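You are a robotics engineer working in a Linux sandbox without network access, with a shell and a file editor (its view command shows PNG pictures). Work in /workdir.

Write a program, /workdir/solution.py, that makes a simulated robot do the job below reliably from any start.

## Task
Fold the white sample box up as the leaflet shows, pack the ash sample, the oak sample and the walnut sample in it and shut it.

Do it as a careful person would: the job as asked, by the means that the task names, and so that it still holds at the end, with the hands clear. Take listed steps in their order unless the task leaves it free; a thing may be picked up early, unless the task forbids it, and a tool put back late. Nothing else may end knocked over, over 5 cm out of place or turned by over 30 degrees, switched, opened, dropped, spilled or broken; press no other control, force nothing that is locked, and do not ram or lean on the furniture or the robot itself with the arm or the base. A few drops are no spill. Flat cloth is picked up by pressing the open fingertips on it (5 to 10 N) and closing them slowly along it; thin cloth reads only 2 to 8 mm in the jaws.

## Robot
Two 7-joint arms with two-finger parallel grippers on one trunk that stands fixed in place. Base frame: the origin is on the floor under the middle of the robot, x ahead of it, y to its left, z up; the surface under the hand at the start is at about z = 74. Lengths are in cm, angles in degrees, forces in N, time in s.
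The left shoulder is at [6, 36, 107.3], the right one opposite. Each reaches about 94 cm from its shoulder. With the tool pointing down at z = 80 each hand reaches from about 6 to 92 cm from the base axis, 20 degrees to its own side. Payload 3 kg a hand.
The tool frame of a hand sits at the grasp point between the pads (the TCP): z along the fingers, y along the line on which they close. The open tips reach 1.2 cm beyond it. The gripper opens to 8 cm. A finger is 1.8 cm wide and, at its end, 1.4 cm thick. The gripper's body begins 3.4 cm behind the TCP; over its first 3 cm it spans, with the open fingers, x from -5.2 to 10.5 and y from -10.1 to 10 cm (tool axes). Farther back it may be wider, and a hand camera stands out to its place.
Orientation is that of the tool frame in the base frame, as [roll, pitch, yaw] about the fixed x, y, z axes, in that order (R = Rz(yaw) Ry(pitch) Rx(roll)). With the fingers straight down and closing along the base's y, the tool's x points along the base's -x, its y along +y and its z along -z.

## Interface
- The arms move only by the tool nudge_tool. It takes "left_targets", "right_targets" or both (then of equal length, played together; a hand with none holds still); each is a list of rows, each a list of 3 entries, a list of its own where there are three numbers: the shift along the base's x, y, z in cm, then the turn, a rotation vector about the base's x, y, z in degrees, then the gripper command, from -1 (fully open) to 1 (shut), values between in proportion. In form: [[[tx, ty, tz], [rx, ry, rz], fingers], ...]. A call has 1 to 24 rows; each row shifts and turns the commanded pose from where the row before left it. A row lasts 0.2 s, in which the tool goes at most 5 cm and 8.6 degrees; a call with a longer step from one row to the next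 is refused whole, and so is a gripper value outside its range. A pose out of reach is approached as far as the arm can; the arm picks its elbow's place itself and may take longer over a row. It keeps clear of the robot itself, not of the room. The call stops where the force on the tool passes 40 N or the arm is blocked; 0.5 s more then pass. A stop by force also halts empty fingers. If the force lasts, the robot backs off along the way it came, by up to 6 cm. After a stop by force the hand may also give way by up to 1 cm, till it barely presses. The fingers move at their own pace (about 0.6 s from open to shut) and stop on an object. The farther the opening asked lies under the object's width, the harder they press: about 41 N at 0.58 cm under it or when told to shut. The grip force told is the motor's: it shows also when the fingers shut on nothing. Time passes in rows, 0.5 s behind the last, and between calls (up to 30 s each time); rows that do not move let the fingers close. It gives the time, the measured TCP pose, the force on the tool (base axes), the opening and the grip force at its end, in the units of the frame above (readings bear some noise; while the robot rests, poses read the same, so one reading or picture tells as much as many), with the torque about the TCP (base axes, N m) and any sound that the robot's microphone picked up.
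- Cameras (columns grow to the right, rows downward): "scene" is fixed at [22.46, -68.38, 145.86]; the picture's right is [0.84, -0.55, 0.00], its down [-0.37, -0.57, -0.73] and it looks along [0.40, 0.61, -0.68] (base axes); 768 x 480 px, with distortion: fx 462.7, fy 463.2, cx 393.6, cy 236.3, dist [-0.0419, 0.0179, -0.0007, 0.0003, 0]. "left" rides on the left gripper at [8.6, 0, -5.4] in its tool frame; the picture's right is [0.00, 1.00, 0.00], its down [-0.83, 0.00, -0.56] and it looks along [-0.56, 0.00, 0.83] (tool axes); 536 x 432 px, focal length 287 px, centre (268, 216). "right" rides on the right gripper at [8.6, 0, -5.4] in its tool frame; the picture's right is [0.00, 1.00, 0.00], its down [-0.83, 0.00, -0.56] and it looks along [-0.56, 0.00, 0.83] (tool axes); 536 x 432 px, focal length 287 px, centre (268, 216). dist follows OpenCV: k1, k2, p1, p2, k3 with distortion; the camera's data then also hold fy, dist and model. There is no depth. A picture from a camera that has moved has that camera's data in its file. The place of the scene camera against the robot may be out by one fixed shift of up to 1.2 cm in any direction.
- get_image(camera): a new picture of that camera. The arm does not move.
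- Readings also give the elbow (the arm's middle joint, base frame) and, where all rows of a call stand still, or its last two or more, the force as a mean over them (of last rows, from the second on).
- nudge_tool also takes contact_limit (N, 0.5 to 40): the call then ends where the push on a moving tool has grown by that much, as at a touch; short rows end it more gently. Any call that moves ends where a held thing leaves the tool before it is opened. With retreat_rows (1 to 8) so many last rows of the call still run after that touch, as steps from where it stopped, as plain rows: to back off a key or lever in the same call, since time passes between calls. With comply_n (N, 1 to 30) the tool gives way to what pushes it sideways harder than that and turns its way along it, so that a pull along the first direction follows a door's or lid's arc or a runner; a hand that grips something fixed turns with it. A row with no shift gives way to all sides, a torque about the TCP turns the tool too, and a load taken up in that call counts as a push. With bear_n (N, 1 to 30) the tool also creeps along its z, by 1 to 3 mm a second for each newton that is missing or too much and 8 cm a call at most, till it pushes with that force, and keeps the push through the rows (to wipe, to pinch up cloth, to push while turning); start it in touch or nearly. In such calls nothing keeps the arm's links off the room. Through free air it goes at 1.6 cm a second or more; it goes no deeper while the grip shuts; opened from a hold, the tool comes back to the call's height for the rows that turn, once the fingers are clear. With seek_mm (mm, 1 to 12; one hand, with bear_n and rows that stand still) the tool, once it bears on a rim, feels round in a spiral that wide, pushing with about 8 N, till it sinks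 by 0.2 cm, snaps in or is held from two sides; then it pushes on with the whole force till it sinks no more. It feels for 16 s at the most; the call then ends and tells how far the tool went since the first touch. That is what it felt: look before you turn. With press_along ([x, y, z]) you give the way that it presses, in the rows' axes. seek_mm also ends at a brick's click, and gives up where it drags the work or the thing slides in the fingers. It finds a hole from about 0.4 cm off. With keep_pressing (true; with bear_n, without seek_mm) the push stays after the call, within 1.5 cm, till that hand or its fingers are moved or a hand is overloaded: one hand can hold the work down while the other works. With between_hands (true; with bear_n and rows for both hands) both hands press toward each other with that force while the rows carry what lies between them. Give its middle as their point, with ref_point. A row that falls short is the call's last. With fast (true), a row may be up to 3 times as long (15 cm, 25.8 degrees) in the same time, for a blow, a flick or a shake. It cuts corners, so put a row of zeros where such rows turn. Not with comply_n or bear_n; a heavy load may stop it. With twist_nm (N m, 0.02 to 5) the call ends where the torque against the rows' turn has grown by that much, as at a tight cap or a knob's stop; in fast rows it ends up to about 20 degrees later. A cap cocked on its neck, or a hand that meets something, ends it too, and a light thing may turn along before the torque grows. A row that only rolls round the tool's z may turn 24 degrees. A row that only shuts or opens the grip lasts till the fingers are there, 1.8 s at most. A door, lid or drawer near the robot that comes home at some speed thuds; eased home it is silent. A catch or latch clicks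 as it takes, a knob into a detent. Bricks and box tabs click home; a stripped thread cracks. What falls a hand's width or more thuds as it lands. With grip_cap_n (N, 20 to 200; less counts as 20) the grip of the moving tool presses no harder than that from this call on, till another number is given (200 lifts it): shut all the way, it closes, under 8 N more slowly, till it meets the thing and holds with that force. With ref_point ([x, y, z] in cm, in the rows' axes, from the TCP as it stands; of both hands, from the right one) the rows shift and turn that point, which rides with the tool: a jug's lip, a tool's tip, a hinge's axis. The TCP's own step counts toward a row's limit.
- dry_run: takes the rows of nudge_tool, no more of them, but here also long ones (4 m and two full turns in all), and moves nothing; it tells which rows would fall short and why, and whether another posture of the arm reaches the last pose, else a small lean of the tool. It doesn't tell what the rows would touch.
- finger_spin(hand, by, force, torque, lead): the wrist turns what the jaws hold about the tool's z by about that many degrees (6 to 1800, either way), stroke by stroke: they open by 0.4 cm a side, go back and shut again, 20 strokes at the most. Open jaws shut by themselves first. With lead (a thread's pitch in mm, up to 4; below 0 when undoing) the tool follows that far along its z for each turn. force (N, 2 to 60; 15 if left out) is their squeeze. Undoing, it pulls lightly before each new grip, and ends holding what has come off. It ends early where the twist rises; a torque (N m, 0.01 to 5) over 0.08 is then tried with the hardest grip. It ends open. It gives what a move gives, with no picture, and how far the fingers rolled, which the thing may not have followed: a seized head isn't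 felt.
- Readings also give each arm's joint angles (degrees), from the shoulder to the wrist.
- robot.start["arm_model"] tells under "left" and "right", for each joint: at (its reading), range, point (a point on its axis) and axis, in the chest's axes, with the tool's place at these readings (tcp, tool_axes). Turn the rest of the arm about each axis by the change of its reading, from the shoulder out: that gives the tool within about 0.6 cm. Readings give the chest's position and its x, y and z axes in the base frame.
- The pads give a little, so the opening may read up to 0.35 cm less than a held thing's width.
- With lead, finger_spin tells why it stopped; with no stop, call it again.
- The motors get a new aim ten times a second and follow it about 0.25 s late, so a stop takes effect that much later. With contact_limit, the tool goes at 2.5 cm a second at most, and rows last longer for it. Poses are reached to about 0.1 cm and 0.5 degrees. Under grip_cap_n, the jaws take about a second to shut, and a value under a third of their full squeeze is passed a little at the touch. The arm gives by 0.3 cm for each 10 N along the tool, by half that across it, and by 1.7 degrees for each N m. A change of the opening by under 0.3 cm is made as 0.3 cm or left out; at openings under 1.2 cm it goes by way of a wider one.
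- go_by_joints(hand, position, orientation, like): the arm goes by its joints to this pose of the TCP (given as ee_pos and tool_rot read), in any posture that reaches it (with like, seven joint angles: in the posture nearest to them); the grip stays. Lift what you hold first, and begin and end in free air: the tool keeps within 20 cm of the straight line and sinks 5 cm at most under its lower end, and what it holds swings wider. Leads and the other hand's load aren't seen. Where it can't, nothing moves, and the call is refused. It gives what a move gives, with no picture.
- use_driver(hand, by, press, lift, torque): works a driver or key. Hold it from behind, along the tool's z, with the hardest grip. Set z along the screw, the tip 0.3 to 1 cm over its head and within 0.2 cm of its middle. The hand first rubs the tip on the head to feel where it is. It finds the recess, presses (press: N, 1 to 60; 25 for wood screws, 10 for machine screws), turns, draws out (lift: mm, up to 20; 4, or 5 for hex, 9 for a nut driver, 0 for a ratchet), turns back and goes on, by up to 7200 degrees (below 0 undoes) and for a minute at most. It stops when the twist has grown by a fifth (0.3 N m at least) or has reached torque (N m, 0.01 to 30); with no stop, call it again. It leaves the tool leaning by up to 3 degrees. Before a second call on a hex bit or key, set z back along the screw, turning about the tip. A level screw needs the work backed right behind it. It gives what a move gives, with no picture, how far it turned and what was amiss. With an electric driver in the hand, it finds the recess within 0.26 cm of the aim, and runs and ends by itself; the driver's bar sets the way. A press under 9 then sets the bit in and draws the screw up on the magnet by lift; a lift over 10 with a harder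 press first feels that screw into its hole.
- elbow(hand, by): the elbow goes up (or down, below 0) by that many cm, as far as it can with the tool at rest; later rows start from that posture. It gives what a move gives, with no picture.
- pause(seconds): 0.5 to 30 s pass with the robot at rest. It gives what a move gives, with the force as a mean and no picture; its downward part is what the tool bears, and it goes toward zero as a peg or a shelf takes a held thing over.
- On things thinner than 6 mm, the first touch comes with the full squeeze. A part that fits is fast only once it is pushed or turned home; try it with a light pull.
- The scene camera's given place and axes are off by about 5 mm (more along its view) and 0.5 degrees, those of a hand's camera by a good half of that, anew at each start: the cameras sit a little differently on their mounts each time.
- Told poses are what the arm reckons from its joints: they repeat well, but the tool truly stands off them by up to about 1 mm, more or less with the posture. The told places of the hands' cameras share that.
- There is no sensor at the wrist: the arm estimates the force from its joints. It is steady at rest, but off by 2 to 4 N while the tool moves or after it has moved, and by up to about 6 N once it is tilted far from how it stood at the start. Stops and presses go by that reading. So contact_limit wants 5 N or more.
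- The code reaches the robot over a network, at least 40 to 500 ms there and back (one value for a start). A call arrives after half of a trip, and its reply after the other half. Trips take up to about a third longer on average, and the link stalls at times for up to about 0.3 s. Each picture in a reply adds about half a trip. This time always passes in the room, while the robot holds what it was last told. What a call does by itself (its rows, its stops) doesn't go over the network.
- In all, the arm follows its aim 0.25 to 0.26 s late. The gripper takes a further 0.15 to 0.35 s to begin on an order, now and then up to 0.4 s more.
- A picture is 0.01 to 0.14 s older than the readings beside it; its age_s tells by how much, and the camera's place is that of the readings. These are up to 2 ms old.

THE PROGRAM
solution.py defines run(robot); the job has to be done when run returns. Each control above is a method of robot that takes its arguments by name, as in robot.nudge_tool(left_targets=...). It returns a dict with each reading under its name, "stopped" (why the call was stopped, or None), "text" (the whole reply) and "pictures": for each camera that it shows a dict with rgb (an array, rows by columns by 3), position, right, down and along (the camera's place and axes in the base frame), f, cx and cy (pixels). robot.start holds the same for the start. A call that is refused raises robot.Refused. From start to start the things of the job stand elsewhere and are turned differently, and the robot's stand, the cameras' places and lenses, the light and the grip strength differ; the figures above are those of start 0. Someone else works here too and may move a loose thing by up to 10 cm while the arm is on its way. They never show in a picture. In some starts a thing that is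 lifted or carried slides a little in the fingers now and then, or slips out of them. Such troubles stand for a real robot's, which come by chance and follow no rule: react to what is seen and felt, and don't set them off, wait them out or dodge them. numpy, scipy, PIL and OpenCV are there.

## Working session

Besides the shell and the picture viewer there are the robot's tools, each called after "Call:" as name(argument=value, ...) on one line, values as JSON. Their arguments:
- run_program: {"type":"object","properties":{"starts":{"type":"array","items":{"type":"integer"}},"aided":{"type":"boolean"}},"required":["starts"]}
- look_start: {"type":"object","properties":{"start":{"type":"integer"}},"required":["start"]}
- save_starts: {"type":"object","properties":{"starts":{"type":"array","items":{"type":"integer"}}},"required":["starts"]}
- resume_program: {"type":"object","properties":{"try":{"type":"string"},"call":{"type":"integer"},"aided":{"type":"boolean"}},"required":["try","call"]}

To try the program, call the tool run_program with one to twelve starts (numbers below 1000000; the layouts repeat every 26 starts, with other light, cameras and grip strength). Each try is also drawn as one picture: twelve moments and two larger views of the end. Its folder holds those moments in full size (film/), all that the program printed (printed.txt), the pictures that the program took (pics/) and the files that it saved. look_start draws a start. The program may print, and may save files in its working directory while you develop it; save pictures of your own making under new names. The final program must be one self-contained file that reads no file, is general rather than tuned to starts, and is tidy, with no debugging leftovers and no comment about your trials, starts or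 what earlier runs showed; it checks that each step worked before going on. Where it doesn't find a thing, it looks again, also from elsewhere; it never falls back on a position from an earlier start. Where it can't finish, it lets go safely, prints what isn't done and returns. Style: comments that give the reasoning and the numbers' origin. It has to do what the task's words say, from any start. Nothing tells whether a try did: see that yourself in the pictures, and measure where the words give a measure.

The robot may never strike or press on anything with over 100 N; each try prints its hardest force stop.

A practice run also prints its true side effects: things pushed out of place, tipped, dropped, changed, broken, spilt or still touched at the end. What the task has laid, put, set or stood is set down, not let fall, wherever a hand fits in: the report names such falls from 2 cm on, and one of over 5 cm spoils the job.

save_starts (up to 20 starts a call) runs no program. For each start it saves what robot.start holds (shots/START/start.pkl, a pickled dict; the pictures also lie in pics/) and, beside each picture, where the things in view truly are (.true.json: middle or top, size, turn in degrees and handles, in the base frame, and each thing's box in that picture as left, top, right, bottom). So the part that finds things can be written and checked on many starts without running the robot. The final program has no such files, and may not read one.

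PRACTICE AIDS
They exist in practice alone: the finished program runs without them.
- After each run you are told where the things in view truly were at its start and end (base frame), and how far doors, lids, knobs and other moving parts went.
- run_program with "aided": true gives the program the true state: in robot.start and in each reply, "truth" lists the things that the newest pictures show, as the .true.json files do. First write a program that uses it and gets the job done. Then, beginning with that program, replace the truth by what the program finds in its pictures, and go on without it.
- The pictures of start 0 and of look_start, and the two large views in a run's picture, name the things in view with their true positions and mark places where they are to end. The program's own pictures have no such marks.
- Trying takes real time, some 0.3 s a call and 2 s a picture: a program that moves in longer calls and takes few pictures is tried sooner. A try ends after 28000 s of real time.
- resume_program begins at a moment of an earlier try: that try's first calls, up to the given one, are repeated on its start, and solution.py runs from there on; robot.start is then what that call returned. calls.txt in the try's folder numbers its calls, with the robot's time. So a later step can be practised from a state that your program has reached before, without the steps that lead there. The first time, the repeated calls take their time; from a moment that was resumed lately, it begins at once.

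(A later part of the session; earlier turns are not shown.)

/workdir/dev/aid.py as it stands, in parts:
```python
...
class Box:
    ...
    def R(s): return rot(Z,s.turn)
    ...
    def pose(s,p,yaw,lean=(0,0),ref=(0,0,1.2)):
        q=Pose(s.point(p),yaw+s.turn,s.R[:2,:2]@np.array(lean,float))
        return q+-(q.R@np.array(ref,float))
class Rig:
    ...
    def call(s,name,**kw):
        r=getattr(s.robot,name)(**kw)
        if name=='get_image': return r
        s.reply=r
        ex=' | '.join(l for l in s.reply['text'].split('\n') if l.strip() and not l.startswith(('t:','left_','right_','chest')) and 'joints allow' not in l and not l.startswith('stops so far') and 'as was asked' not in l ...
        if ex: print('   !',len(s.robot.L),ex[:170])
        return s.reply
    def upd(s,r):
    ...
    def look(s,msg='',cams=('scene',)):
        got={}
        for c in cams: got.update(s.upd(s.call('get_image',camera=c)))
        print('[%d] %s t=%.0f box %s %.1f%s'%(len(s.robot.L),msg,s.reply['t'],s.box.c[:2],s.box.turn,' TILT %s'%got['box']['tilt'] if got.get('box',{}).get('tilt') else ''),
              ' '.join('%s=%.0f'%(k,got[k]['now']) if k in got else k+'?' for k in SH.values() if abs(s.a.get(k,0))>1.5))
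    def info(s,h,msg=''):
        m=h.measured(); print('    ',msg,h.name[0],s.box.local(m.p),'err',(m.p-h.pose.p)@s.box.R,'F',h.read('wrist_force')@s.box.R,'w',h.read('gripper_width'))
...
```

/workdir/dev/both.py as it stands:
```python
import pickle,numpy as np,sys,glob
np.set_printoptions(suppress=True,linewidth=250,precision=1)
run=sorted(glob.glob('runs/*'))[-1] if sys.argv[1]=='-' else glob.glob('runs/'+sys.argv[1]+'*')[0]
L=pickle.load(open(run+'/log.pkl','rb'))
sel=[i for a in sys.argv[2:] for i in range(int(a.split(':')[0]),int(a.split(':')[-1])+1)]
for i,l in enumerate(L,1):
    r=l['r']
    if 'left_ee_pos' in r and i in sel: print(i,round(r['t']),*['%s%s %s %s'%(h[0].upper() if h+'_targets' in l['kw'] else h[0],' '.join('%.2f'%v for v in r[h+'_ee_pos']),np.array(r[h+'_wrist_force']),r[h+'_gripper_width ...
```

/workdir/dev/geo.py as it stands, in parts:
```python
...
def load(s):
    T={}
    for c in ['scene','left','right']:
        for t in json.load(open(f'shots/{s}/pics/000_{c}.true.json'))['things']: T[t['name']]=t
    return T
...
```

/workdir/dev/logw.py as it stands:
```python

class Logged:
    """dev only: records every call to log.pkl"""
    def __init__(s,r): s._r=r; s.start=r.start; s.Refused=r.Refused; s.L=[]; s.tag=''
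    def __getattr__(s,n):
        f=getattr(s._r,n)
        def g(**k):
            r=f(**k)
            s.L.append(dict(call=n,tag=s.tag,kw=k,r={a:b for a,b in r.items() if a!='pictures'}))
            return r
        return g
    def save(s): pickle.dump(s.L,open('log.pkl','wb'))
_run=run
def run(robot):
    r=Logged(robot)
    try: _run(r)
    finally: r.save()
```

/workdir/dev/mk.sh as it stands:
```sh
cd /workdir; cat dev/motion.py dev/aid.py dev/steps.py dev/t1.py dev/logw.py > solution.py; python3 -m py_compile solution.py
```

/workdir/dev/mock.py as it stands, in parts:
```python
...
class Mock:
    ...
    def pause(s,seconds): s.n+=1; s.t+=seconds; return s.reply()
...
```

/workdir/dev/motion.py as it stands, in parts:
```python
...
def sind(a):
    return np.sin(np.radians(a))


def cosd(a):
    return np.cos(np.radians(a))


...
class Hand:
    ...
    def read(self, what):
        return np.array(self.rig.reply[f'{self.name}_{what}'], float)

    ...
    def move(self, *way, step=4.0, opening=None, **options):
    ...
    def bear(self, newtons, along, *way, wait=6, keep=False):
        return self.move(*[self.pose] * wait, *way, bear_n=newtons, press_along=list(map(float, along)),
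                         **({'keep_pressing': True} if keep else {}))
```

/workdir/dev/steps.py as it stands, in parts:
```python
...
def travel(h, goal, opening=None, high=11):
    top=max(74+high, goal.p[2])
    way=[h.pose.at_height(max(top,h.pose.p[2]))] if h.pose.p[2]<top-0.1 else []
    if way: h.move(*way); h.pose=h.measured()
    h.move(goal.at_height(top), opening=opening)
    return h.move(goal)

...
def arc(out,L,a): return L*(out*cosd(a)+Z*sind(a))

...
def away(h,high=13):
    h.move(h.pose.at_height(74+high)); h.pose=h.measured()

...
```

Call:
resume_program(try="018_start10", call=25, aided=true)

```text
start 10: the program ran to its end; ended at 217 s after 92 calls; force stops 0; side effects: sample box lid is still touched; picture: runs/020_start10/film.png
truly, at the start (base frame, cm): white sample box middle [52.4, -2.3, 74.1], turned 164.0 degrees; ash sample middle [82.0, 19.7, 74.8], turned 18.0 degrees; white sample box inside top [52.3, -2.4, 74.3], turned 164.0 degrees; oak sample middle [59.0, 27.0, 74.8], turned -86.0 degrees; walnut sample middle [70.5, 22.2, 74.8], turned -104.0 degrees; white sample box back wall middle [49.3, -12.9, 74.1], turned to -0.0 degrees (shut 90.0, open 0.0); white sample box right back ear middle [38.2, -9.7, 74.1], turned to 0.0 degrees (shut 90.0, open 0.0); white sample box right side middle [41.2, 1.0, 74.1], turned to -0.0 degrees (shut 90.0, open 0.0); white sample box left back ear middle [60.4, -16.1, 74.1], turned to 0.0 degrees (shut 90.0, open 0.0); white sample box left side middle [63.5, -5.5, 74.1], turned to 0.0 degrees (shut 90.0, open 0.0); white sample box lid middle [46.3, -23.1, 74.1], turned to -0.0 degrees (shut 90.0, open 0.0); white sample box front wall middle [55.5, 8.4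, 74.1], turned to -0.0 degrees (shut 90.0, open 0.0); white sample box right lid wing middle [36.1, -20.5, 74.1], turned to 0.0 degrees (shut 90.0, open 0.0); white sample box right front ear middle [44.4, 11.8, 74.1], turned to -0.0 degrees (shut 90.0, open 0.0); white sample box wall top middle [56.3, 11.1, 74.1], turned to -0.0 degrees (shut 90.0, open 0.0); white sample box left lid wing middle [56.4, -26.4, 74.1], turned to 0.0 degrees (shut 90.0, open 0.0)
truly, at the end (base frame, cm): white sample box middle [49.5, -4.3, 74.2], turned 180.0 degrees; ash sample middle [82.0, 19.7, 74.8], turned 18.0 degrees; white sample box inside top [49.5, -4.4, 74.3], turned 180.0 degrees; oak sample middle [59.0, 27.0, 74.8], turned -86.0 degrees; walnut sample middle [70.5, 22.2, 74.8], turned -104.0 degrees; white sample box lid middle [49.4, -26.0, 74.1], turned to 0.0 degrees (shut 90.0, open 0.0); white sample box back wall middle [49.5, -15.4, 74.1], turned to -0.0 degrees (shut 90.0, open 0.0); white sample box right front ear middle [42.8, 4.3, 77.1], turned to 86.3 degrees (shut 90.0, open 0.0); white sample box left lid wing middle [60.0, -26.4, 74.2], turned to 0.1 degrees (shut 90.0, open 0.0); white sample box right lid wing middle [38.8, -26.2, 74.2], turned to 0.2 degrees (shut 90.0, open 0.0); white sample box left back ear middle [56.4, -12.7, 77.1], turned to 87.3 degrees (shut 90.0, open 0.0); white sample box right back ear middle [42.6, -12.7, 77.1], turned to 85.6 degrees (shut 90.0, open 0.0); white sample box front wall middle [49.6, 6.9, 74.2], turned to 0.0 degrees (shut 90.0, open 0.0); white sample box wall top middle [49.6, 9.7, 74.2], turned to -0.2 degrees (shut 90.0, open 0.0); white sample box right side middle [39.9, -4.2, 76.6], turned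 to 79.3 degrees (shut 90.0, open 0.0); white sample box left front ear middle [56.3, 4.2, 77.1], turned to 86.2 degrees (shut 90.0, open 0.0)
truly, parts that move: white sample box back wall turns from 90 (shut) to 0 (open) degrees: -0 at the start, -0 to 0.2 on the way, -0 at the end; white sample box right back ear turns from 90 (shut) to 0 (open) degrees: 0 at the start, -8.4 to 148.1 on the way, 85.6 at the end; white sample box right side turns from 90 (shut) to 0 (open) degrees: -0 at the start, -0 to 140 on the way, 79.3 at the end; white sample box left back ear turns from 90 (shut) to 0 (open) degrees: 0 at the start, -6.7 to 150.8 on the way, 87.3 at the end; white sample box left side turns from 90 (shut) to 0 (open) degrees: 0 at the start, -0.1 to 138.9 on the way, 78.6 at the end; white sample box lid turns from 90 (shut) to 0 (open) degrees: -0 at the start, -0.2 to -0 on the way, 0 at the end; white sample box front wall turns from 90 (shut) to 0 (open) degrees: -0 at the start, -0 to -0 on the way, 0 at the end; white sample box right lid wing turns from 90 (shut) to 0 (open) degrees: 0 at the start, -0.6 to 0.2 on the way, 0.2 at the end
[1] start t=40 box [49.45 -4.05] 0.3 
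     stage2 r [ 8.2  -5.08  4.93] err [0. 0. 0.] F [ 3.89 -1.12  1.  ] w 8.01
[20] far up t=69 box [49.17 -4.25] -0.8 LS=30
     stage2 r [-8.48 -4.92  4.77] err [0. 0. 0.] F [-6.41  0.71 -0.8 ] w 8.01
[29] near up t=82 box [49.45 -4.28] -0.2 LS=30 RS=29
     over r [2.25 2.56 4.17] err [ 0.25 -0.13  0.3 ] F [ 3.4  -1.09  7.5 ] w 8.01
[40] held t=111 box [49.35 -4.25] -0.3 LS=139 RS=29 LFE=-6 LBE=-7
[43] over t=114 box [49.35 -4.25] -0.3 LS=83 RS=29
     over r [-2.16  2.79  4.12] err [-0.15  0.1   0.25] F [-8.98 -3.45  8.3 ] w 8.01
[48] held t=135 box [49.55 -4.25] 0.3 LS=83 RS=140 RFE=-8 RBE=-8
[51] over t=138 box [49.55 -4.25] 0.3 LS=83 RS=83
     ear r [ 5.8  -5.43  2.87] err [0.06 0.06 0.07] F [-3.41 -1.18  0.9 ] w 0.0
[56] ear held t=149 box [49.45 -4.28] -0.2 LS=80 RS=83 LBE=151
[60] back ear t=156 box [49.45 -4.28] -0.2 LS=78 RS=83 LBE=87
     ear r [-5.64 -5.42  2.78] err [ 0.1   0.08 -0.02] F [-1.1 -1.2  2.5] w 0.0
[65] ear held t=165 box [49.45 -4.28] -0.2 LS=78 RS=81 LBE=87 RBE=147
[69] back ear t=173 box [49.45 -4.27] -0.2 LS? RS=76 LBE=87 RBE=86
     ear l [5.77 5.48 2.89] err [ 0.03 -0.02  0.09] F [0.4 1.6 0.5] w 0.0
[79] ear held t=193 box [49.42 -4.26] -0.1 LS=80 RS? LFE=149 LBE=87 RBE=86
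[83] front ear t=200 box [49.42 -4.26] -0.1 LS=79 RS? LFE=86 LBE=87 RBE=86
     ear l [-5.68  5.48  2.82] err [ 0.05 -0.01  0.02] F [2.1 0.6 0.1] w 0.0
[88] ear held t=209 box [49.55 -4.25] -0.3 LS? RS=81 LFE=86 RFE=149 LBE=87 RBE=86
[92] front ear t=216 box [49.55 -4.25] -0.3 LS? RS=79 LFE=86 RFE=86 LBE=87 RBE=86
```

```bash
cd /workdir
tail -3 runs/020_start10/calls.txt; ls runs/020_start10/pics | tail -5; python3 - <<'E'
import cv2,glob
f=sorted(glob.glob('/workdir/runs/020_start10/pics/*.png'))
a=cv2.imread([x for x in f if 'scene' in x][-1]); b=cv2.imread([x for x in f if 'left' in x][-1])
import numpy as np
cv2.imwrite('/workdir/v/a.png',np.hstack([a[:432],b]))
E
```

```text
115 215.2 s nudge_tool
116 216.4 s nudge_tool
117 216.5 s get_image
134_scene.png
135_left.json
135_left.png
139_scene.json
139_scene.png
```

View /workdir/v/a.png

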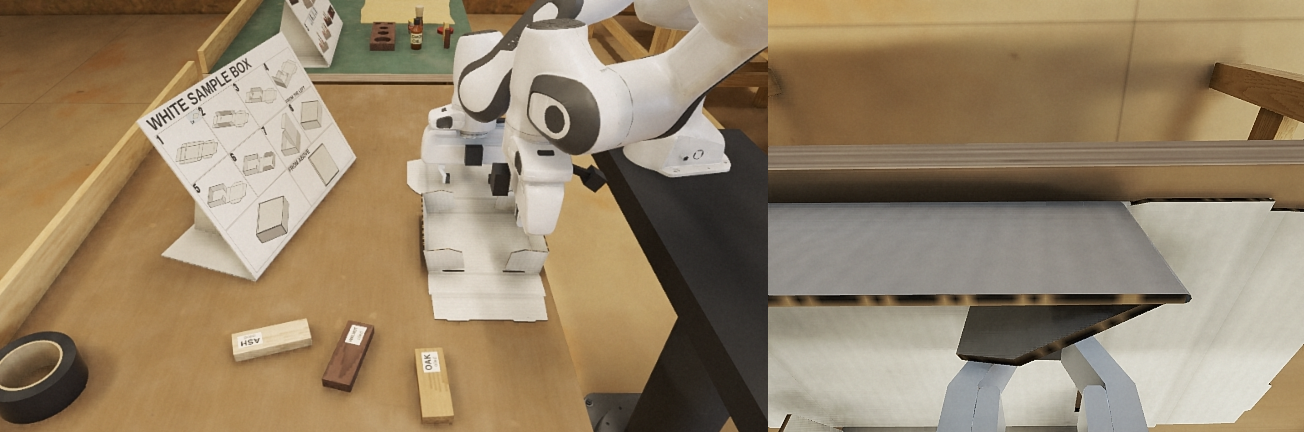

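```bash
cd /workdir; cat >> dev/steps.py <<'E'

def pinch(g,h,x,y,yaw,lean,z=2.6,opening=4):
    goal=g.box.pose((x,y,z),yaw,lean)
    travel(h,goal,opening)
    h.move(opening=0); h.move(goal+Z*-0.15); g.info(h,'pinch')

def front_up(g,h,x=-5):
    b=g.box; o=b.R@Y
    P=lambda y,z,lean=4: b.pose((x,y,z),-90,(0,lean),(-0.9,0,1.2))
    travel(h,P(19.8,1.2),0)
    h.move(P(19.8,-0.8),step=0.2,contact_limit=5); p0=h.pose
    h.move(h.pose+o*-1.5,step=0.1,contact_limit=6); p=h.pose; g.info(h,'edge')
    h.bear(10,-o,*[p+(arc(o,10.5,a)-o*10.5) for a in np.linspace(0,36,13)[1:]]); g.info(h,'lifted'); g.look('',('scene','left'))
    h.move(*[P(8.66+10.5*cosd(a),10.5*sind(a)-0.9,4+(a-45)/3) for a in np.linspace(45,90,7)],step=1.0,contact_limit=15); g.info(h,'up'); g.look('',('scene','left'))
    for y,z in ((7.2,8.6),(6,7.2),(5,5.4)):
        h.move(P(y,z,19),step=0.7,contact_limit=20); g.info(h,'over'); g.look('',('scene','left'))
    g.pause(10)
    h.move(P(6,8,19),P(9,10.5,19),P(12,12,19),step=1.5); g.look('free',('scene','left'))
E
cat > dev/t1.py <<'E'
def run(robot):
    g=Rig(robot,(0,90)); g.look('start'); L,R=g.left,g.right
    away(R); travel(L,g.box.pose((-5,20,12),-90))
    pinch(g,R,-9.15,-4,90,(0,-15)); g.look()
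    front_up(g,L)
E
sh dev/mk.sh; python3 dev/mock.py 49.5,-4.3,0 020
```

```text
mock done 33 calls 41 s
```

Call:
resume_program(try="020_start10", call=116, aided=true)

```text
start 10: the program ran to its end; ended at 260 s after 33 calls; force stops 1, the hardest at 40 N; side effects: sample box right side is still touched; picture: runs/021_start10/film.png
truly, at the start (base frame, cm): white sample box middle [52.4, -2.3, 74.1], turned 164.0 degrees; ash sample middle [82.0, 19.7, 74.8], turned 18.0 degrees; white sample box inside top [52.3, -2.4, 74.3], turned 164.0 degrees; oak sample middle [59.0, 27.0, 74.8], turned -86.0 degrees; walnut sample middle [70.5, 22.2, 74.8], turned -104.0 degrees; white sample box back wall middle [49.3, -12.9, 74.1], turned to -0.0 degrees (shut 90.0, open 0.0); white sample box right back ear middle [38.2, -9.7, 74.1], turned to 0.0 degrees (shut 90.0, open 0.0); white sample box right side middle [41.2, 1.0, 74.1], turned to -0.0 degrees (shut 90.0, open 0.0); white sample box left back ear middle [60.4, -16.1, 74.1], turned to 0.0 degrees (shut 90.0, open 0.0); white sample box left side middle [63.5, -5.5, 74.1], turned to 0.0 degrees (shut 90.0, open 0.0); white sample box lid middle [46.3, -23.1, 74.1], turned to -0.0 degrees (shut 90.0, open 0.0); white sample box front wall middle [55.5, 8.4, 74.1], turned to -0.0 degrees (shut 90.0, open 0.0); white sample box right lid wing middle [36.1, -20.5, 74.1], turned to 0.0 degrees (shut 90.0, open 0.0); white sample box right front ear middle [44.4, 11.8, 74.1], turned to -0.0 degrees (shut 90.0, open 0.0); white sample box wall top middle [56.3, 11.1, 74.1], turned to -0.0 degrees (shut 90.0, open 0.0); white sample box left lid wing middle [56.4, -26.4, 74.1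], turned to 0.0 degrees (shut 90.0, open 0.0)
truly, at the end (base frame, cm): white sample box middle [49.5, -4.3, 74.2], turned 180.0 degrees; ash sample middle [82.0, 19.7, 74.8], turned 18.0 degrees; white sample box inside top [49.5, -4.5, 74.3], turned 180.0 degrees; oak sample middle [59.0, 27.0, 74.8], turned -86.0 degrees; walnut sample middle [70.5, 22.2, 74.8], turned -104.0 degrees; white sample box right side middle [40.4, -4.3, 76.6], turned to 89.9 degrees (shut 90.0, open 0.0); white sample box right back ear middle [43.1, -12.8, 76.6], turned to 85.6 degrees (shut 90.0, open 0.0); white sample box right front ear middle [43.4, 4.2, 76.6], turned to 86.2 degrees (shut 90.0, open 0.0); white sample box back wall middle [49.4, -15.5, 74.2], turned to -0.0 degrees (shut 90.0, open 0.0); white sample box wall top middle [49.7, 9.6, 74.2], turned to 0.2 degrees (shut 90.0, open 0.0); white sample box front wall middle [49.6, 6.8, 74.2], turned to 0.0 degrees (shut 90.0, open 0.0); white sample box inner wall middle [49.7, 12.3, 74.2], turned to 0.3 degrees (shut 90.0, open 0.0); white sample box left front ear middle [56.4, 4.1, 77.1], turned to 86.1 degrees (shut 90.0, open 0.0); white sample box left back ear middle [56.4, -12.9, 77.1], turned to 87.2 degrees (shut 90.0, open 0.0); white sample box right lid wing middle [38.8, -26.3, 74.2], turned to 0.2 degrees (shut 90.0, open 0.0); white sample box left side middle [59.2, -4.4, 76.6], turned to 78.6 degrees (shut 90.0, open 0.0)
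truly, parts that move: white sample box back wall turns from 90 (shut) to 0 (open) degrees: -0 at the start, -0.1 to 0.2 on the way, -0 at the end; white sample box right back ear turns from 90 (shut) to 0 (open) degrees: 0 at the start, -8.4 to 148.1 on the way, 85.6 at the end; white sample box right side turns from 90 (shut) to 0 (open) degrees: -0 at the start, -0 to 140 on the way, 89.9 at the end; white sample box left back ear turns from 90 (shut) to 0 (open) degrees: 0 at the start, -6.7 to 150.8 on the way, 87.2 at the end; white sample box left side turns from 90 (shut) to 0 (open) degrees: 0 at the start, 0 to 138.9 on the way, 78.6 at the end; white sample box lid turns from 90 (shut) to 0 (open) degrees: -0 at the start, -0.2 to -0 on the way, 0 at the end; white sample box front wall turns from 90 (shut) to 0 (open) degrees: -0 at the start, -0 to 0.1 on the way, 0 at the end; white sample box right lid wing turns from 90 (shut) to 0 (open) degrees: 0 at the start, -0.6 to 0.2 on the way, 0.2 at the end
[1] start t=216 box [49.55 -4.25] -0.3 RS=79 LFE? RFE=86 LBE=87 RBE=86
     pinch r [-9.21 -4.41  3.8 ] err [-0.06 -0.1   0.19] F [-2.01  1.19  4.8 ] w 0.27
[10]  t=228 box [49.52 -4.25] -0.5 LS=79 RS=90 LFE=86 RFE=86 LBE=87 RBE=86
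   ! 13 stopped in row 7 (left hand): the force on the tool passed its limit at 40 N (the readings are from after the stop); the commanded pose is now the measured one
     edge l [-4.99 20.07  1.28] err [0. 0. 0.] F [-0.6   0.39  0.4 ] w 0.0
     lifted l [-5.01 17.45  7.51] err [0. 0. 0.] F [1.19 1.71 0.2 ] w 0.0
[17]  t=238 box [49.55 -4.35] -0.3 LS=79 RS=90 LFE=86 RFE=86 LBE=87 RBE=86
     up l [-4.91  9.86 10.36] err [ 0.09 -0.04 -0.08] F [0.69 1.7  0.8 ] w 0.0
[20]  t=242 box [49.55 -4.35] -0.3 LS=79 RS=90 LFE=86 RFE=86 LBE=87 RBE=86
     over l [-4.97  8.41  9.41] err [ 0.03 -0.03 -0.03] F [-0.1  0.7  0.6] w 0.0
[23]  t=244 box [49.55 -4.35] -0.3 LS=79 RS=90 LFE=86 RFE=86 LBE=87 RBE=86
     over l [-4.97  7.18  8.06] err [ 0.03 -0.06  0.02] F [-0.8  0.5  0.5] w 0.0
[26]  t=245 box [49.55 -4.35] -0.3 LS=79 RS=90 LFE=86 RFE=86 LBE=87 RBE=86
     over l [-4.91  6.22  6.21] err [ 0.09 -0.02 -0.03] F [-0.41  1.7   0.  ] w 0.0
[29]  t=247 box [49.55 -4.35] -0.3 LS=79 RS=90 LFE=86 RFE=86 LBE=87 RBE=86
[33] free t=260 box [49.55 -4.35] -0.3 LS=79 RS=90 LFE=86 RFE=86 LBE=87 RBE=86
```

```bash
cd /workdir; python3 dev/both.py - 10:16; python3 - <<'E'
import pickle
L=pickle.load(open('/workdir/runs/021_start10/log.pkl','rb'))
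for i in (11,12,13,14): print(i+1,{k:(v if 'targets' not in k else (len(v),v[0])) for k,v in L[i]['kw'].items()},[l for l in L[i]['r']['text'].split('\n') if not l.startswith(('left_','right_','chest','t:'))])
E
```

```text
11 229 L44.68 16.47 84.95 [ 0.6  1.5 -0.2] 0.0 r40.32 -8.62 77.80 [-3.3 -0.5  8.4] 0.27 
12 230 L44.71 16.55 76.26 [0.3 0.  0.5] 0.0 r40.32 -8.62 77.80 [-2.7  1.6  7.7] 0.27 
13 232 L44.66 16.48 75.29 [-1.3 -0.6  0.6] 0.09 r40.32 -8.63 77.80 [-1.5 -0.2  3.4] 0.27 STOP
14 234 L44.70 15.86 75.28 [-0.6  0.4  0.4] 0.0 r40.33 -8.71 77.79 [-1.2 -0.3  0.5] 0.27 STOP
15 238 L44.66 13.24 81.51 [1.2 1.7 0.2] 0.0 r40.33 -8.70 77.79 [-3.5 -0.8  2.4] 0.27 
12 {'left_targets': (3, [[0.0, 0.0, -2.8885679886859776], [0.0, 0.0, 0.0], 1.0])} ["left joints allow a turn about the tool's z of: [190.0, -230.0]"]
13 {'left_targets': (10, [[0.0, 0.0, -0.20000000000000284], [0.0, 0.0, 0.0], 1.0]), 'contact_limit': 5} ["left joints allow a turn about the tool's z of: [190.0, -230.0]", 'stops so far: 1, the hardest at 40 N', 'stopped in row 7 (left hand): the force on the tool passed its limit at 40 N (the readings are from after the stop); the commanded pose is now the measured one']
14 {'left_targets': (15, [[-0.0008342945368724486, -0.09999651970256807, 0.0], [0.0, 0.0, 0.0], 1.0]), 'contact_limit': 6} ["left joints allow a turn about the tool's z of: [190.0, -220.0]", 'stops so far: 1, the hardest at 40 N', "stopped in row 9 (left hand): the force on the tool changed by as much as was asked; the commanded pose now lies on the row's line, as far along as the tool got"]
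15 {'left_targets': (18, [[0.0, 0.0, 0.0], [0.0, 0.0, 0.0], 1.0]), 'bear_n': 10, 'press_along': [-0.00834294536875385, -0.9999651970256634, -0.0]} ["left joints allow a turn about the tool's z of: [190.0, -200.0]", 'stops so far: 1, the hardest at 40 N']
```

```bash
cd /workdir; python3 - <<'E'
s=open('dev/steps.py').read()
a=s.index('def front_up(')
s=s[:a]+'''def front_up(g,h,x=-1.5):
    b=g.box; o=b.R@Y
    P=lambda y,z: b.pose((x,y,z),0,(0,2.5),(0,4,1.2))
    travel(h,P(19.5,1.0),8)
    h.move(P(19.5,-0.8),step=0.15,contact_limit=5); p0=h.pose
    h.move(h.pose+o*-1.5,step=0.1,contact_limit=6); p=h.pose; g.info(h,'edge')
    h.bear(11,-o,*[p+(arc(o,10.2,a)-o*10.2) for a in np.linspace(0,36,13)[1:]]); g.info(h,'lifted'); g.look('',('scene','left'))
    E=lambda a,off=0: P(8.66+10.2*cosd(a)+off,10.2*sind(a)-0.9)
    h.move(*[E(a) for a in np.linspace(45,88,7)],step=1.0,contact_limit=15); g.info(h,'up'); g.look('',('scene','left'))
    g.pause(6)
    h.move(*[E(a,0.8) for a in np.linspace(80,35,5)],step=1.5); away(h,13); g.look('free',('scene','left'))

def roll(g,h,x=0,w=5.3,rest=42):
    b=g.box
    P=lambda y,z: b.pose((x,y,z),0,(0,0),(0,-w/2-1.4,1.2))
    E=lambda a,off=0: P(8.66+10.2*cosd(a)+off,10.2*sind(a)-1.2)
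    travel(h,E(rest,2.0),w,high=13)
    h.move(*[E(a) for a in np.linspace(rest,88,7)],step=1.0,contact_limit=15); g.info(h,'up'); g.look('',('scene','left'))
    for y,z in ((7.0,8.4),(5.5,7.0),(4.3,5.4),(4.3,3.8),(4.3,2.3)):
        h.move(P(y,z),step=0.7,contact_limit=25); g.info(h,'over'); g.look('',('scene','left'))
    for o in (4,3,2):
        h.move(opening=o); g.info(h,'close'); g.look('',('scene','left'))
'''
open('dev/steps.py','w').write(s)
E
cat > dev/t1.py <<'E'
def run(robot):
    g=Rig(robot,(0,90)); g.look('start'); L,R=g.left,g.right
    away(R); travel(L,g.box.pose((-2,16,12),0))
    pinch(g,R,-9.15,-5,90,(0,-20),z=2.9); g.look()
    front_up(g,L); roll(g,L)
E
sh dev/mk.sh; python3 dev/mock.py 49.5,-4.3,0 020
```

```text
  MOCK 18 front_up:288 gap 2.1 hand/link7 
mock done 54 calls 48 s
```

```bash
cd /workdir; sed -i 's/def front_up(g,h,x=-1.5)/def front_up(g,h,x=-1)/; s/np.linspace(45,88,7)/np.linspace(45,82,7)/' dev/steps.py; sh dev/mk.sh; python3 dev/mock.py 49.5,-4.3,0 020
```

```text
mock done 54 calls 48 s
```

Call:
resume_program(try="020_start10", call=116, aided=true)

```text
start 10: the program ran to its end; ended at 271 s after 54 calls; force stops 0; side effects: sample box right side is still touched; picture: runs/022_start10/film.png
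truly, at the start (base frame, cm): white sample box middle [52.4, -2.3, 74.1], turned 164.0 degrees; ash sample middle [82.0, 19.7, 74.8], turned 18.0 degrees; white sample box inside top [52.3, -2.4, 74.3], turned 164.0 degrees; oak sample middle [59.0, 27.0, 74.8], turned -86.0 degrees; walnut sample middle [70.5, 22.2, 74.8], turned -104.0 degrees; white sample box back wall middle [49.3, -12.9, 74.1], turned to -0.0 degrees (shut 90.0, open 0.0); white sample box right back ear middle [38.2, -9.7, 74.1], turned to 0.0 degrees (shut 90.0, open 0.0); white sample box right side middle [41.2, 1.0, 74.1], turned to -0.0 degrees (shut 90.0, open 0.0); white sample box left back ear middle [60.4, -16.1, 74.1], turned to 0.0 degrees (shut 90.0, open 0.0); white sample box left side middle [63.5, -5.5, 74.1], turned to 0.0 degrees (shut 90.0, open 0.0); white sample box lid middle [46.3, -23.1, 74.1], turned to -0.0 degrees (shut 90.0, open 0.0); white sample box front wall middle [55.5, 8.4, 74.1], turned to -0.0 degrees (shut 90.0, open 0.0); white sample box right lid wing middle [36.1, -20.5, 74.1], turned to 0.0 degrees (shut 90.0, open 0.0); white sample box right front ear middle [44.4, 11.8, 74.1], turned to -0.0 degrees (shut 90.0, open 0.0); white sample box wall top middle [56.3, 11.1, 74.1], turned to -0.0 degrees (shut 90.0, open 0.0); white sample box left lid wing middle [56.4, -26.4, 74.1], turned to 0.0 degrees (shut 90.0, open 0.0)
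truly, at the end (base frame, cm): white sample box middle [49.5, -4.6, 74.2], turned 179.0 degrees; ash sample middle [82.0, 19.7, 74.8], turned 18.0 degrees; white sample box inside top [49.5, -4.8, 74.3], turned 179.0 degrees; oak sample middle [59.0, 27.0, 74.8], turned -86.0 degrees; walnut sample middle [70.5, 22.2, 74.8], turned -104.0 degrees; white sample box front wall middle [49.7, 6.5, 74.2], turned to 0.1 degrees (shut 90.0, open 0.0); white sample box right back ear middle [43.0, -13.0, 76.6], turned to 85.6 degrees (shut 90.0, open 0.0); white sample box right side middle [40.4, -4.5, 76.6], turned to 89.9 degrees (shut 90.0, open 0.0); white sample box right front ear middle [43.4, 4.0, 76.6], turned to 86.2 degrees (shut 90.0, open 0.0); white sample box wall top middle [49.7, 9.3, 74.2], turned to -0.1 degrees (shut 90.0, open 0.0); white sample box left front ear middle [56.4, 3.8, 77.1], turned to 86.0 degrees (shut 90.0, open 0.0); white sample box inner wall middle [49.8, 12.1, 74.2], turned to 0.0 degrees (shut 90.0, open 0.0); white sample box back wall middle [49.4, -15.7, 74.2], turned to -0.1 degrees (shut 90.0, open 0.0); white sample box left side middle [59.2, -4.7, 76.6], turned to 78.6 degrees (shut 90.0, open 0.0); white sample box left back ear middle [56.4, -13.1, 77.1], turned to 87.2 degrees (shut 90.0, open 0.0); white sample box lid middle [49.2, -26.3, 74.2], turned to 0.1 degrees (shut 90.0, open 0.0)
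truly, parts that move: white sample box back wall turns from 90 (shut) to 0 (open) degrees: -0 at the start, -0.3 to -0 on the way, -0.1 at the end; white sample box right back ear turns from 90 (shut) to 0 (open) degrees: 0 at the start, 0 to 85.6 on the way, 85.6 at the end; white sample box right side turns from 90 (shut) to 0 (open) degrees: -0 at the start, -0 to 90.1 on the way, 89.9 at the end; white sample box left back ear turns from 90 (shut) to 0 (open) degrees: 0 at the start, 0 to 87.3 on the way, 87.2 at the end; white sample box left side turns from 90 (shut) to 0 (open) degrees: 0 at the start, 0 to 78.6 on the way, 78.6 at the end; white sample box lid turns from 90 (shut) to 0 (open) degrees: -0 at the start, -0 to 0.1 on the way, 0.1 at the end; white sample box front wall turns from 90 (shut) to 0 (open) degrees: -0 at the start, -0 to 0.2 on the way, 0.1 at the end; white sample box right lid wing turns from 90 (shut) to 0 (open) degrees: 0 at the start, 0 to 0.2 on the way, 0.2 at the end
[1] start t=216 box [49.55 -4.25] -0.3 RS=79 LFE=86 RFE=86 LBE=87 RBE=86
     pinch r [-9.19 -5.45  4.02] err [-0.04 -0.04  0.14] F [-1.69 -1.21  7.2 ] w 0.27
[10]  t=226 box [49.52 -4.26] -0.6 RS=90 LFE=86 RFE=86 LBE=87 RBE=86
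     edge l [-0.89 14.62  1.42] err [0. 0. 0.] F [-0.8  -0.01  0.2 ] w 7.98
     lifted l [-0.97 11.25  7.47] err [0. 0. 0.] F [1.38 2.01 0.1 ] w 7.95
[17]  t=238 box [49.55 -4.6 ] -0.8 LS=79 RS=90 LFE=86 RFE=86 LBE=87 RBE=86
     up l [-1.04  6.14 10.57] err [-0.04  0.   -0.  ] F [-0.3  0.1 -0.3] w 7.95
[20]  t=242 box [49.55 -4.6 ] -0.8 LS=79 RS=90 LFE=86 RFE=86 LBE=87 RBE=86
[25] free t=252 box [49.55 -4.58] -0.8 LS? RS=90 LFE=86 RFE=86 LBE=87 RBE=86
     up l [-0.06 13.12 10.15] err [-0.06  0.05 -0.04] F [0.29 0.8  1.2 ] w 5.25
[30]  t=259 box [49.55 -4.57] -0.8 LS=79 RS=90 LFE=86 RFE=86 LBE=87 RBE=86
     over l [-0.08 11.1   9.63] err [-0.08  0.05  0.03] F [0.07 2.   0.1 ] w 5.25
[33]  t=261 box [49.55 -4.55] -1.0 LS=79 RS=90 LFE=86 RFE=86 LBE=87 RBE=86
     over l [-0.1   9.59  8.21] err [-0.1   0.04  0.01] F [1.   0.12 1.1 ] w 5.25
[36]  t=262 box [49.55 -4.57] -0.8 LS=79 RS=90 LFE=86 RFE=86 LBE=87 RBE=86
     over l [-0.04  8.4   6.6 ] err [-0.04  0.05 -0.  ] F [-0.71  0.49  1.4 ] w 5.25
[39]  t=264 box [49.55 -4.57] -0.8 LS=79 RS=90 LFE=86 RFE=86 LBE=87 RBE=86
     over l [-0.04  8.35  4.97] err [-0.04 -0.   -0.03] F [0.58 1.31 0.2 ] w 5.25
[42]  t=266 box [49.55 -4.55] -1.0 LS=79 RS=90 LFE=86 RFE=86 LBE=87 RBE=86
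     over l [-0.03  8.41  3.55] err [-0.03  0.06  0.05] F [1.58 1.33 2.4 ] w 5.25
[45]  t=267 box [49.55 -4.57] -0.8 LS=79 RS=90 LFE=86 RFE=86 LBE=87 RBE=86
     close l [-0.01  8.43  3.54] err [-0.03  0.05  0.04] F [1.38 1.32 2.5 ] w 3.96
[48]  t=268 box [49.55 -4.57] -0.8 LS=79 RS=90 LFE=86 RFE=86 LBE=87 RBE=86
     close l [0.   8.43 3.54] err [-0.02  0.05  0.04] F [1.58 1.42 2.5 ] w 2.97
[51]  t=270 box [49.55 -4.57] -0.8 LS=79 RS=90 LFE=86 RFE=86 LBE=87 RBE=86
     close l [-0.01  8.43  3.54] err [-0.03  0.05  0.04] F [1.48 1.42 2.6 ] w 1.95
[54]  t=271 box [49.55 -4.57] -0.8 LS=79 RS=90 LFE=86 RFE=86 LBE=87 RBE=86
```

```bash
cd /workdir; cat > dev/t1.py <<'E'
def run(robot):
    g=Rig(robot,(0,90)); g.look('start',('scene','left')); h=g.left; o=g.box.R@Y
    for k,dz in enumerate((0,0,0.15,0.15,0.3,0.3,0.5,0.5)):
        h.bear(11,-o,h.pose+Z*dz,wait=4 if k<2 else 1,keep=False); g.info(h); print('     right',g.right.read('wrist_force'),g.right.read('ee_pos')); r=g.call('get_image',camera='left'); g.upd(r); print({k:g.a[k] for k in('FW','WT','IW')})
E
sh dev/mk.sh; python3 dev/both.py - 10:16;  grep -n . runs/022_start10/calls.txt | sed -n '126,133p'
```

```text
11 227 L48.72 11.32 85.03 [-0.2  1.8 -0.1] 7.95 r40.35 -9.66 78.02 [-0.7  0.8  7.1] 0.27 
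12 228 L48.66 11.29 76.40 [0.3 1.1 0. ] 7.95 r40.33 -9.67 78.02 [-2.4 -1.1  8.7] 0.27 
13 231 L48.70 11.30 75.43 [1.9 0.7 0.7] 7.95 r40.33 -9.67 78.03 [-1.4  0.2  3.5] 0.27 STOP
14 234 L48.77 10.36 75.42 [-0.8  0.   0.2] 7.98 r40.30 -9.92 78.05 [-1.1 -0.4  0.4] 0.27 STOP
15 238 L48.66 7.00 81.47 [1.4 2.  0.1] 7.95 r40.31 -9.90 78.04 [-2.1 -0.2  3.1] 0.27 
126:126 225.8 s get_image
127:127 227.2 s nudge_tool
128:128 228.3 s nudge_tool
129:129 230.6 s nudge_tool
130:130 234.0 s nudge_tool
131:131 238.2 s nudge_tool
132:132 238.2 s get_image
133:133 238.3 s get_image
```

Call:
resume_program(try="022_start10", call=130, aided=true)

```text
start 10: the program ran to its end; ended at 244 s after 18 calls; force stops 0; side effects: sample box inner is still touched; sample box right side is still touched; picture: runs/023_start10/film.png
truly, at the start (base frame, cm): white sample box middle [52.4, -2.3, 74.1], turned 164.0 degrees; ash sample middle [82.0, 19.7, 74.8], turned 18.0 degrees; white sample box inside top [52.3, -2.4, 74.3], turned 164.0 degrees; oak sample middle [59.0, 27.0, 74.8], turned -86.0 degrees; walnut sample middle [70.5, 22.2, 74.8], turned -104.0 degrees; white sample box back wall middle [49.3, -12.9, 74.1], turned to -0.0 degrees (shut 90.0, open 0.0); white sample box right back ear middle [38.2, -9.7, 74.1], turned to 0.0 degrees (shut 90.0, open 0.0); white sample box right side middle [41.2, 1.0, 74.1], turned to -0.0 degrees (shut 90.0, open 0.0); white sample box left back ear middle [60.4, -16.1, 74.1], turned to 0.0 degrees (shut 90.0, open 0.0); white sample box left side middle [63.5, -5.5, 74.1], turned to 0.0 degrees (shut 90.0, open 0.0); white sample box lid middle [46.3, -23.1, 74.1], turned to -0.0 degrees (shut 90.0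, open 0.0); white sample box front wall middle [55.5, 8.4, 74.1], turned to -0.0 degrees (shut 90.0, open 0.0); white sample box right lid wing middle [36.1, -20.5, 74.1], turned to 0.0 degrees (shut 90.0, open 0.0); white sample box right front ear middle [44.4, 11.8, 74.1], turned to -0.0 degrees (shut 90.0, open 0.0); white sample box wall top middle [56.3, 11.1, 74.1], turned to -0.0 degrees (shut 90.0, open 0.0); white sample box left lid wing middle [56.4, -26.4, 74.1], turned to 0.0 degrees (shut 90.0, open 0.0)
truly, at the end (base frame, cm): white sample box middle [49.5, -5.0, 74.2], turned 179.0 degrees; ash sample middle [82.0, 19.7, 74.8], turned 18.0 degrees; oak sample middle [59.0, 27.0, 74.8], turned -86.0 degrees; walnut sample middle [70.5, 22.2, 74.8], turned -104.0 degrees; white sample box inner wall middle [49.8, 11.5, 75.4], turned to 5.1 degrees (shut 90.0, open 0.0); white sample box wall top middle [49.8, 8.9, 74.7], turned to 5.7 degrees (shut 90.0, open 0.0); white sample box right back ear middle [42.9, -13.4, 76.6], turned to 85.6 degrees (shut 90.0, open 0.0); white sample box front wall middle [49.7, 6.1, 74.4], turned to 5.6 degrees (shut 90.0, open 0.0); white sample box right side middle [40.4, -4.8, 76.7], turned to 90.4 degrees (shut 90.0, open 0.0); white sample box right front ear middle [43.4, 3.6, 76.6], turned to 86.2 degrees (shut 90.0, open 0.0); white sample box left front ear middle [56.4, 3.4, 77.1], turned to 86.1 degrees (shut 90.0, open 0.0); white sample box back wall middle [49.3, -16.2, 74.2], turned to -0.5 degrees (shut 90.0, open 0.0); white sample box left back ear middle [56.3, -13.6, 77.2], turned to 87.2 degrees (shut 90.0, open 0.0); white sample box left side middle [59.1, -5.2, 76.6], turned to 78.6 degrees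 (shut 90.0, open 0.0); white sample box lid middle [49.1, -26.7, 74.2], turned to 0.1 degrees (shut 90.0, open 0.0); white sample box left lid wing middle [59.7, -27.3, 74.2], turned to 0.1 degrees (shut 90.0, open 0.0)
truly, parts that move: white sample box back wall turns from 90 (shut) to 0 (open) degrees: -0 at the start, -0.5 to -0 on the way, -0.5 at the end; white sample box right back ear turns from 90 (shut) to 0 (open) degrees: 0 at the start, 0 to 85.6 on the way, 85.6 at the end; white sample box right side turns from 90 (shut) to 0 (open) degrees: -0 at the start, -0 to 90.4 on the way, 90.4 at the end; white sample box left back ear turns from 90 (shut) to 0 (open) degrees: 0 at the start, 0 to 87.3 on the way, 87.2 at the end; white sample box left side turns from 90 (shut) to 0 (open) degrees: 0 at the start, 0 to 78.6 on the way, 78.6 at the end; white sample box lid turns from 90 (shut) to 0 (open) degrees: -0 at the start, -0 to 0.1 on the way, 0.1 at the end; white sample box front wall turns from 90 (shut) to 0 (open) degrees: -0 at the start, -0 to 5.6 on the way, 5.6 at the end; white sample box right lid wing turns from 90 (shut) to 0 (open) degrees: 0 at the start, 0 to 0.2 on the way, 0.2 at the end
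[2] start t=234 box [49.55 -4.62] -0.8 LS=79 RS=90 LFE=86 RFE=86 LBE=87 RBE=86
      l [-0.92 14.53  1.41] err [0. 0. 0.] F [ 3.46 10.15  0.1 ] w 8.01
     right [-4.2 -8.2  3.3] [ 40.27 -10.26  78.08]
{'FW': 0.3, 'WT': -0.2, 'IW': 0.2}
      l [-1.05 14.89  1.41] err [0. 0. 0.] F [ 3.47 10.18  0.2 ] w 8.01
     right [-5.7 -9.5  4.5] [ 40.28 -10.31  78.1 ]
{'FW': 0.3, 'WT': -0.2, 'IW': 0.2}
      l [-0.98 14.92  1.54] err [0. 0. 0.] F [ 3.65 11.09 -0.5 ] w 8.01
     right [-5.4 -9.9  4.4] [ 40.28 -10.31  78.1 ]
{'FW': 1.0, 'WT': -0.0, 'IW': 0.2}
      l [-1.03 14.91  1.67] err [0. 0. 0.] F [ 3.54 11.48 -0.5 ] w 8.01
     right [-5.4 -9.9  4.5] [ 40.28 -10.32  78.1 ]
{'FW': 1.5, 'WT': 0.4, 'IW': 0.2}
      l [-0.98 14.9   1.97] err [0. 0. 0.] F [ 1.45 11.04  0.2 ] w 8.01
     right [-5.3 -9.6  4. ] [ 40.28 -10.31  78.1 ]
{'FW': 2.6, 'WT': 1.0, 'IW': 0.7}
      l [-0.97 14.9   2.26] err [0. 0. 0.] F [1.58 9.74 0.8 ] w 8.01
     right [-5.4 -9.2  4.5] [ 40.28 -10.29  78.1 ]
{'FW': 3.2, 'WT': 2.1, 'IW': 1.7}
      l [-1.07 14.84  2.88] err [0. 0. 0.] F [3.08 9.87 1.8 ] w 8.01
     right [-5.  -8.7  3.9] [ 40.29 -10.28  78.09]
{'FW': 4.5, 'WT': 4.2, 'IW': 3.7}
      l [-1.01 14.75  3.3 ] err [0. 0. 0.] F [ 2.99 10.86  1.4 ] w 8.01
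     right [-4.8 -8.8  4.1] [ 40.28 -10.28  78.09]
{'FW': 5.6, 'WT': 5.7, 'IW': 5.1}
```

```bash
cd /workdir; python3 - <<'E'
s=open('dev/steps.py').read()
a=s.index("    h.bear(11,-o"); b=s.index("    g.pause(6)\n    h.move(*[E(a,0.8)")
s=s[:a]+'''    h.bear(11,-o,wait=6); p=h.pose
    h.bear(11,-o,*[p+Z*z for z in np.linspace(0,2.2,17)[1:]],wait=1); g.info(h,'lifted'); g.look('',('scene','left'))
    E=lambda a,off=0: P(8.66+9.7*cosd(a)+off,9.7*sind(a)-min(0.9,a/50))
    h.move(*[E(a) for a in np.linspace(22,82,9)],step=0.7,contact_limit=15); g.info(h,'up'); g.look('',('scene','left'))
'''+s[b:]
open('dev/steps.py','w').write(s)
E
cat > dev/t1.py <<'E'
def run(robot):
    g=Rig(robot,(0,90)); g.look('start'); L,R=g.left,g.right
    front_up(g,L); roll(g,L)
E
sh dev/mk.sh
```

```text
(no output)
```

Call:
resume_program(try="022_start10", call=125, aided=true)

```text
start 10: the program ran to its end; ended at 275 s after 46 calls; force stops 0; side effects: sample box right side is still touched; picture: runs/024_start10/film.png
truly, at the start (base frame, cm): white sample box middle [52.4, -2.3, 74.1], turned 164.0 degrees; ash sample middle [82.0, 19.7, 74.8], turned 18.0 degrees; white sample box inside top [52.3, -2.4, 74.3], turned 164.0 degrees; oak sample middle [59.0, 27.0, 74.8], turned -86.0 degrees; walnut sample middle [70.5, 22.2, 74.8], turned -104.0 degrees; white sample box back wall middle [49.3, -12.9, 74.1], turned to -0.0 degrees (shut 90.0, open 0.0); white sample box right back ear middle [38.2, -9.7, 74.1], turned to 0.0 degrees (shut 90.0, open 0.0); white sample box right side middle [41.2, 1.0, 74.1], turned to -0.0 degrees (shut 90.0, open 0.0); white sample box left back ear middle [60.4, -16.1, 74.1], turned to 0.0 degrees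 (shut 90.0, open 0.0); white sample box left side middle [63.5, -5.5, 74.1], turned to 0.0 degrees (shut 90.0, open 0.0); white sample box lid middle [46.3, -23.1, 74.1], turned to -0.0 degrees (shut 90.0, open 0.0); white sample box front wall middle [55.5, 8.4, 74.1], turned to -0.0 degrees (shut 90.0, open 0.0); white sample box right lid wing middle [36.1, -20.5, 74.1], turned to 0.0 degrees (shut 90.0, open 0.0); white sample box right front ear middle [44.4, 11.8, 74.1], turned to -0.0 degrees (shut 90.0, open 0.0); white sample box wall top middle [56.3, 11.1, 74.1], turned to -0.0 degrees (shut 90.0, open 0.0); white sample box left lid wing middle [56.4, -26.4, 74.1], turned to 0.0 degrees (shut 90.0, open 0.0)
truly, at the end (base frame, cm): white sample box middle [49.5, -4.6, 74.2], turned 179.0 degrees; ash sample middle [82.0, 19.7, 74.8], turned 18.0 degrees; white sample box inside top [49.5, -4.8, 74.3], turned 179.0 degrees; oak sample middle [59.0, 27.0, 74.8], turned -86.0 degrees; walnut sample middle [70.5, 22.2, 74.8], turned -104.0 degrees; white sample box right back ear middle [43.0, -13.1, 76.6], turned to 85.6 degrees (shut 90.0, open 0.0); white sample box front wall middle [49.7, 6.5, 74.2], turned to 0.3 degrees (shut 90.0, open 0.0); white sample box right side middle [40.4, -4.5, 76.6], turned to 89.9 degrees (shut 90.0, open 0.0); white sample box right front ear middle [43.4, 4.0, 76.6], turned to 86.2 degrees (shut 90.0, open 0.0); white sample box wall top middle [49.7, 9.3, 74.2], turned to 3.6 degrees (shut 90.0, open 0.0); white sample box left front ear middle [56.4, 3.8, 77.1], turned to 86.0 degrees (shut 90.0, open 0.0); white sample box inner wall middle [49.8, 12.0, 74.4], turned to 0.2 degrees (shut 90.0, open 0.0); white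 sample box back wall middle [49.4, -15.8, 74.2], turned to -0.2 degrees (shut 90.0, open 0.0); white sample box left side middle [59.2, -4.8, 76.6], turned to 78.6 degrees (shut 90.0, open 0.0); white sample box left back ear middle [56.4, -13.2, 77.1], turned to 87.1 degrees (shut 90.0, open 0.0); white sample box lid middle [49.2, -26.4, 74.2], turned to 0.1 degrees (shut 90.0, open 0.0)
truly, parts that move: white sample box back wall turns from 90 (shut) to 0 (open) degrees: -0 at the start, -0.5 to 0.1 on the way, -0.2 at the end; white sample box right back ear turns from 90 (shut) to 0 (open) degrees: 0 at the start, 0 to 85.6 on the way, 85.6 at the end; white sample box right side turns from 90 (shut) to 0 (open) degrees: -0 at the start, -0 to 90.4 on the way, 89.9 at the end; white sample box left back ear turns from 90 (shut) to 0 (open) degrees: 0 at the start, 0 to 87.3 on the way, 87.1 at the end; white sample box left side turns from 90 (shut) to 0 (open) degrees: 0 at the start, 0 to 78.6 on the way, 78.6 at the end; white sample box lid turns from 90 (shut) to 0 (open) degrees: -0 at the start, -0 to 0.1 on the way, 0.1 at the end; white sample box front wall turns from 90 (shut) to 0 (open) degrees: -0 at the start, -0 to 6.8 on the way, 0.3 at the end; white sample box right lid wing turns from 90 (shut) to 0 (open) degrees: 0 at the start, 0 to 0.2 on the way, 0.2 at the end
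[1] start t=226 box [49.52 -4.26] -0.6 RS=90 LFE=86 RFE=86 LBE=87 RBE=86
     edge l [-0.86 14.55  1.43] err [0. 0. 0.] F [0.39 1.   1.6 ] w 7.98
     lifted l [-0.79 13.86  3.63] err [0. 0. 0.] F [ 2.2  10.22 -0.1 ] w 8.01
[9]  t=240 box [49.5  -5.07] -1.3 LS=79 RS=90 LFE=86 RFE=86 LBE=87 RBE=86 FW=7 WT=7 IW=6
     up l [-1.14  5.73 10.18] err [-0.14 -0.34  0.1 ] F [ 0.07  1.4  -0.1 ] w 7.95
[12]  t=245 box [49.55 -4.65] -1.0 LS=79 RS=90 LFE=86 RFE=86 LBE=87 RBE=86 WT=4
[17] free t=256 box [49.55 -4.65] -1.0 LS? RS=90 LFE=86 RFE=86 LBE=87 RBE=86 WT=4
     up l [ 0.02 13.05 10.23] err [ 0.02 -0.01  0.04] F [1.   0.12 1.  ] w 5.25
[22]  t=262 box [49.55 -4.65] -1.0 LS=79 RS=90 LFE=86 RFE=86 LBE=87 RBE=86 WT=4
     over l [ 0.03 11.07  9.63] err [0.03 0.02 0.03] F [-0.81  0.39  1.7 ] w 5.25
[25]  t=264 box [49.55 -4.65] -1.0 LS=79 RS=90 LFE=86 RFE=86 LBE=87 RBE=86 WT=4
     over l [-0.04  9.54  8.22] err [-0.04 -0.01  0.02] F [0.58 1.01 0.9 ] w 5.25
[28]  t=266 box [49.55 -4.65] -1.0 LS=79 RS=90 LFE=86 RFE=86 LBE=87 RBE=86 WT=4
     over l [0.   8.27 6.63] err [ 0.   -0.08  0.03] F [0.37 1.81 0.7 ] w 5.25
[31]  t=267 box [49.55 -4.65] -1.0 LS=79 RS=90 LFE=86 RFE=86 LBE=87 RBE=86 WT=4
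     over l [0.02 8.35 5.02] err [0.02 0.   0.02] F [0.19 0.6  1.2 ] w 5.25
[34]  t=269 box [49.55 -4.65] -1.0 LS=79 RS=90 LFE=86 RFE=86 LBE=87 RBE=86 WT=4
     over l [-0.01  8.38  3.54] err [-0.01  0.03  0.04] F [ 1.19  0.82 -0.1 ] w 5.25
[37]  t=270 box [49.55 -4.65] -1.0 LS=79 RS=90 LFE=86 RFE=86 LBE=87 RBE=86 WT=4
     close l [-0.01  8.35  3.56] err [-0.01  0.    0.06] F [ 1.09  0.82 -0.2 ] w 3.96
[40]  t=272 box [49.55 -4.65] -1.0 LS=79 RS=90 LFE=86 RFE=86 LBE=87 RBE=86 WT=4
     close l [-0.01  8.36  3.55] err [-0.01  0.01  0.05] F [ 1.19  0.72 -0.3 ] w 2.97
[43]  t=273 box [49.55 -4.65] -1.0 LS=79 RS=90 LFE=86 RFE=86 LBE=87 RBE=86 WT=4
     close l [-0.01  8.35  3.56] err [-0.01  0.    0.06] F [ 1.29  0.82 -0.3 ] w 1.95
[46]  t=275 box [49.55 -4.65] -1.0 LS=79 RS=90 LFE=86 RFE=86 LBE=87 RBE=86 WT=4
```

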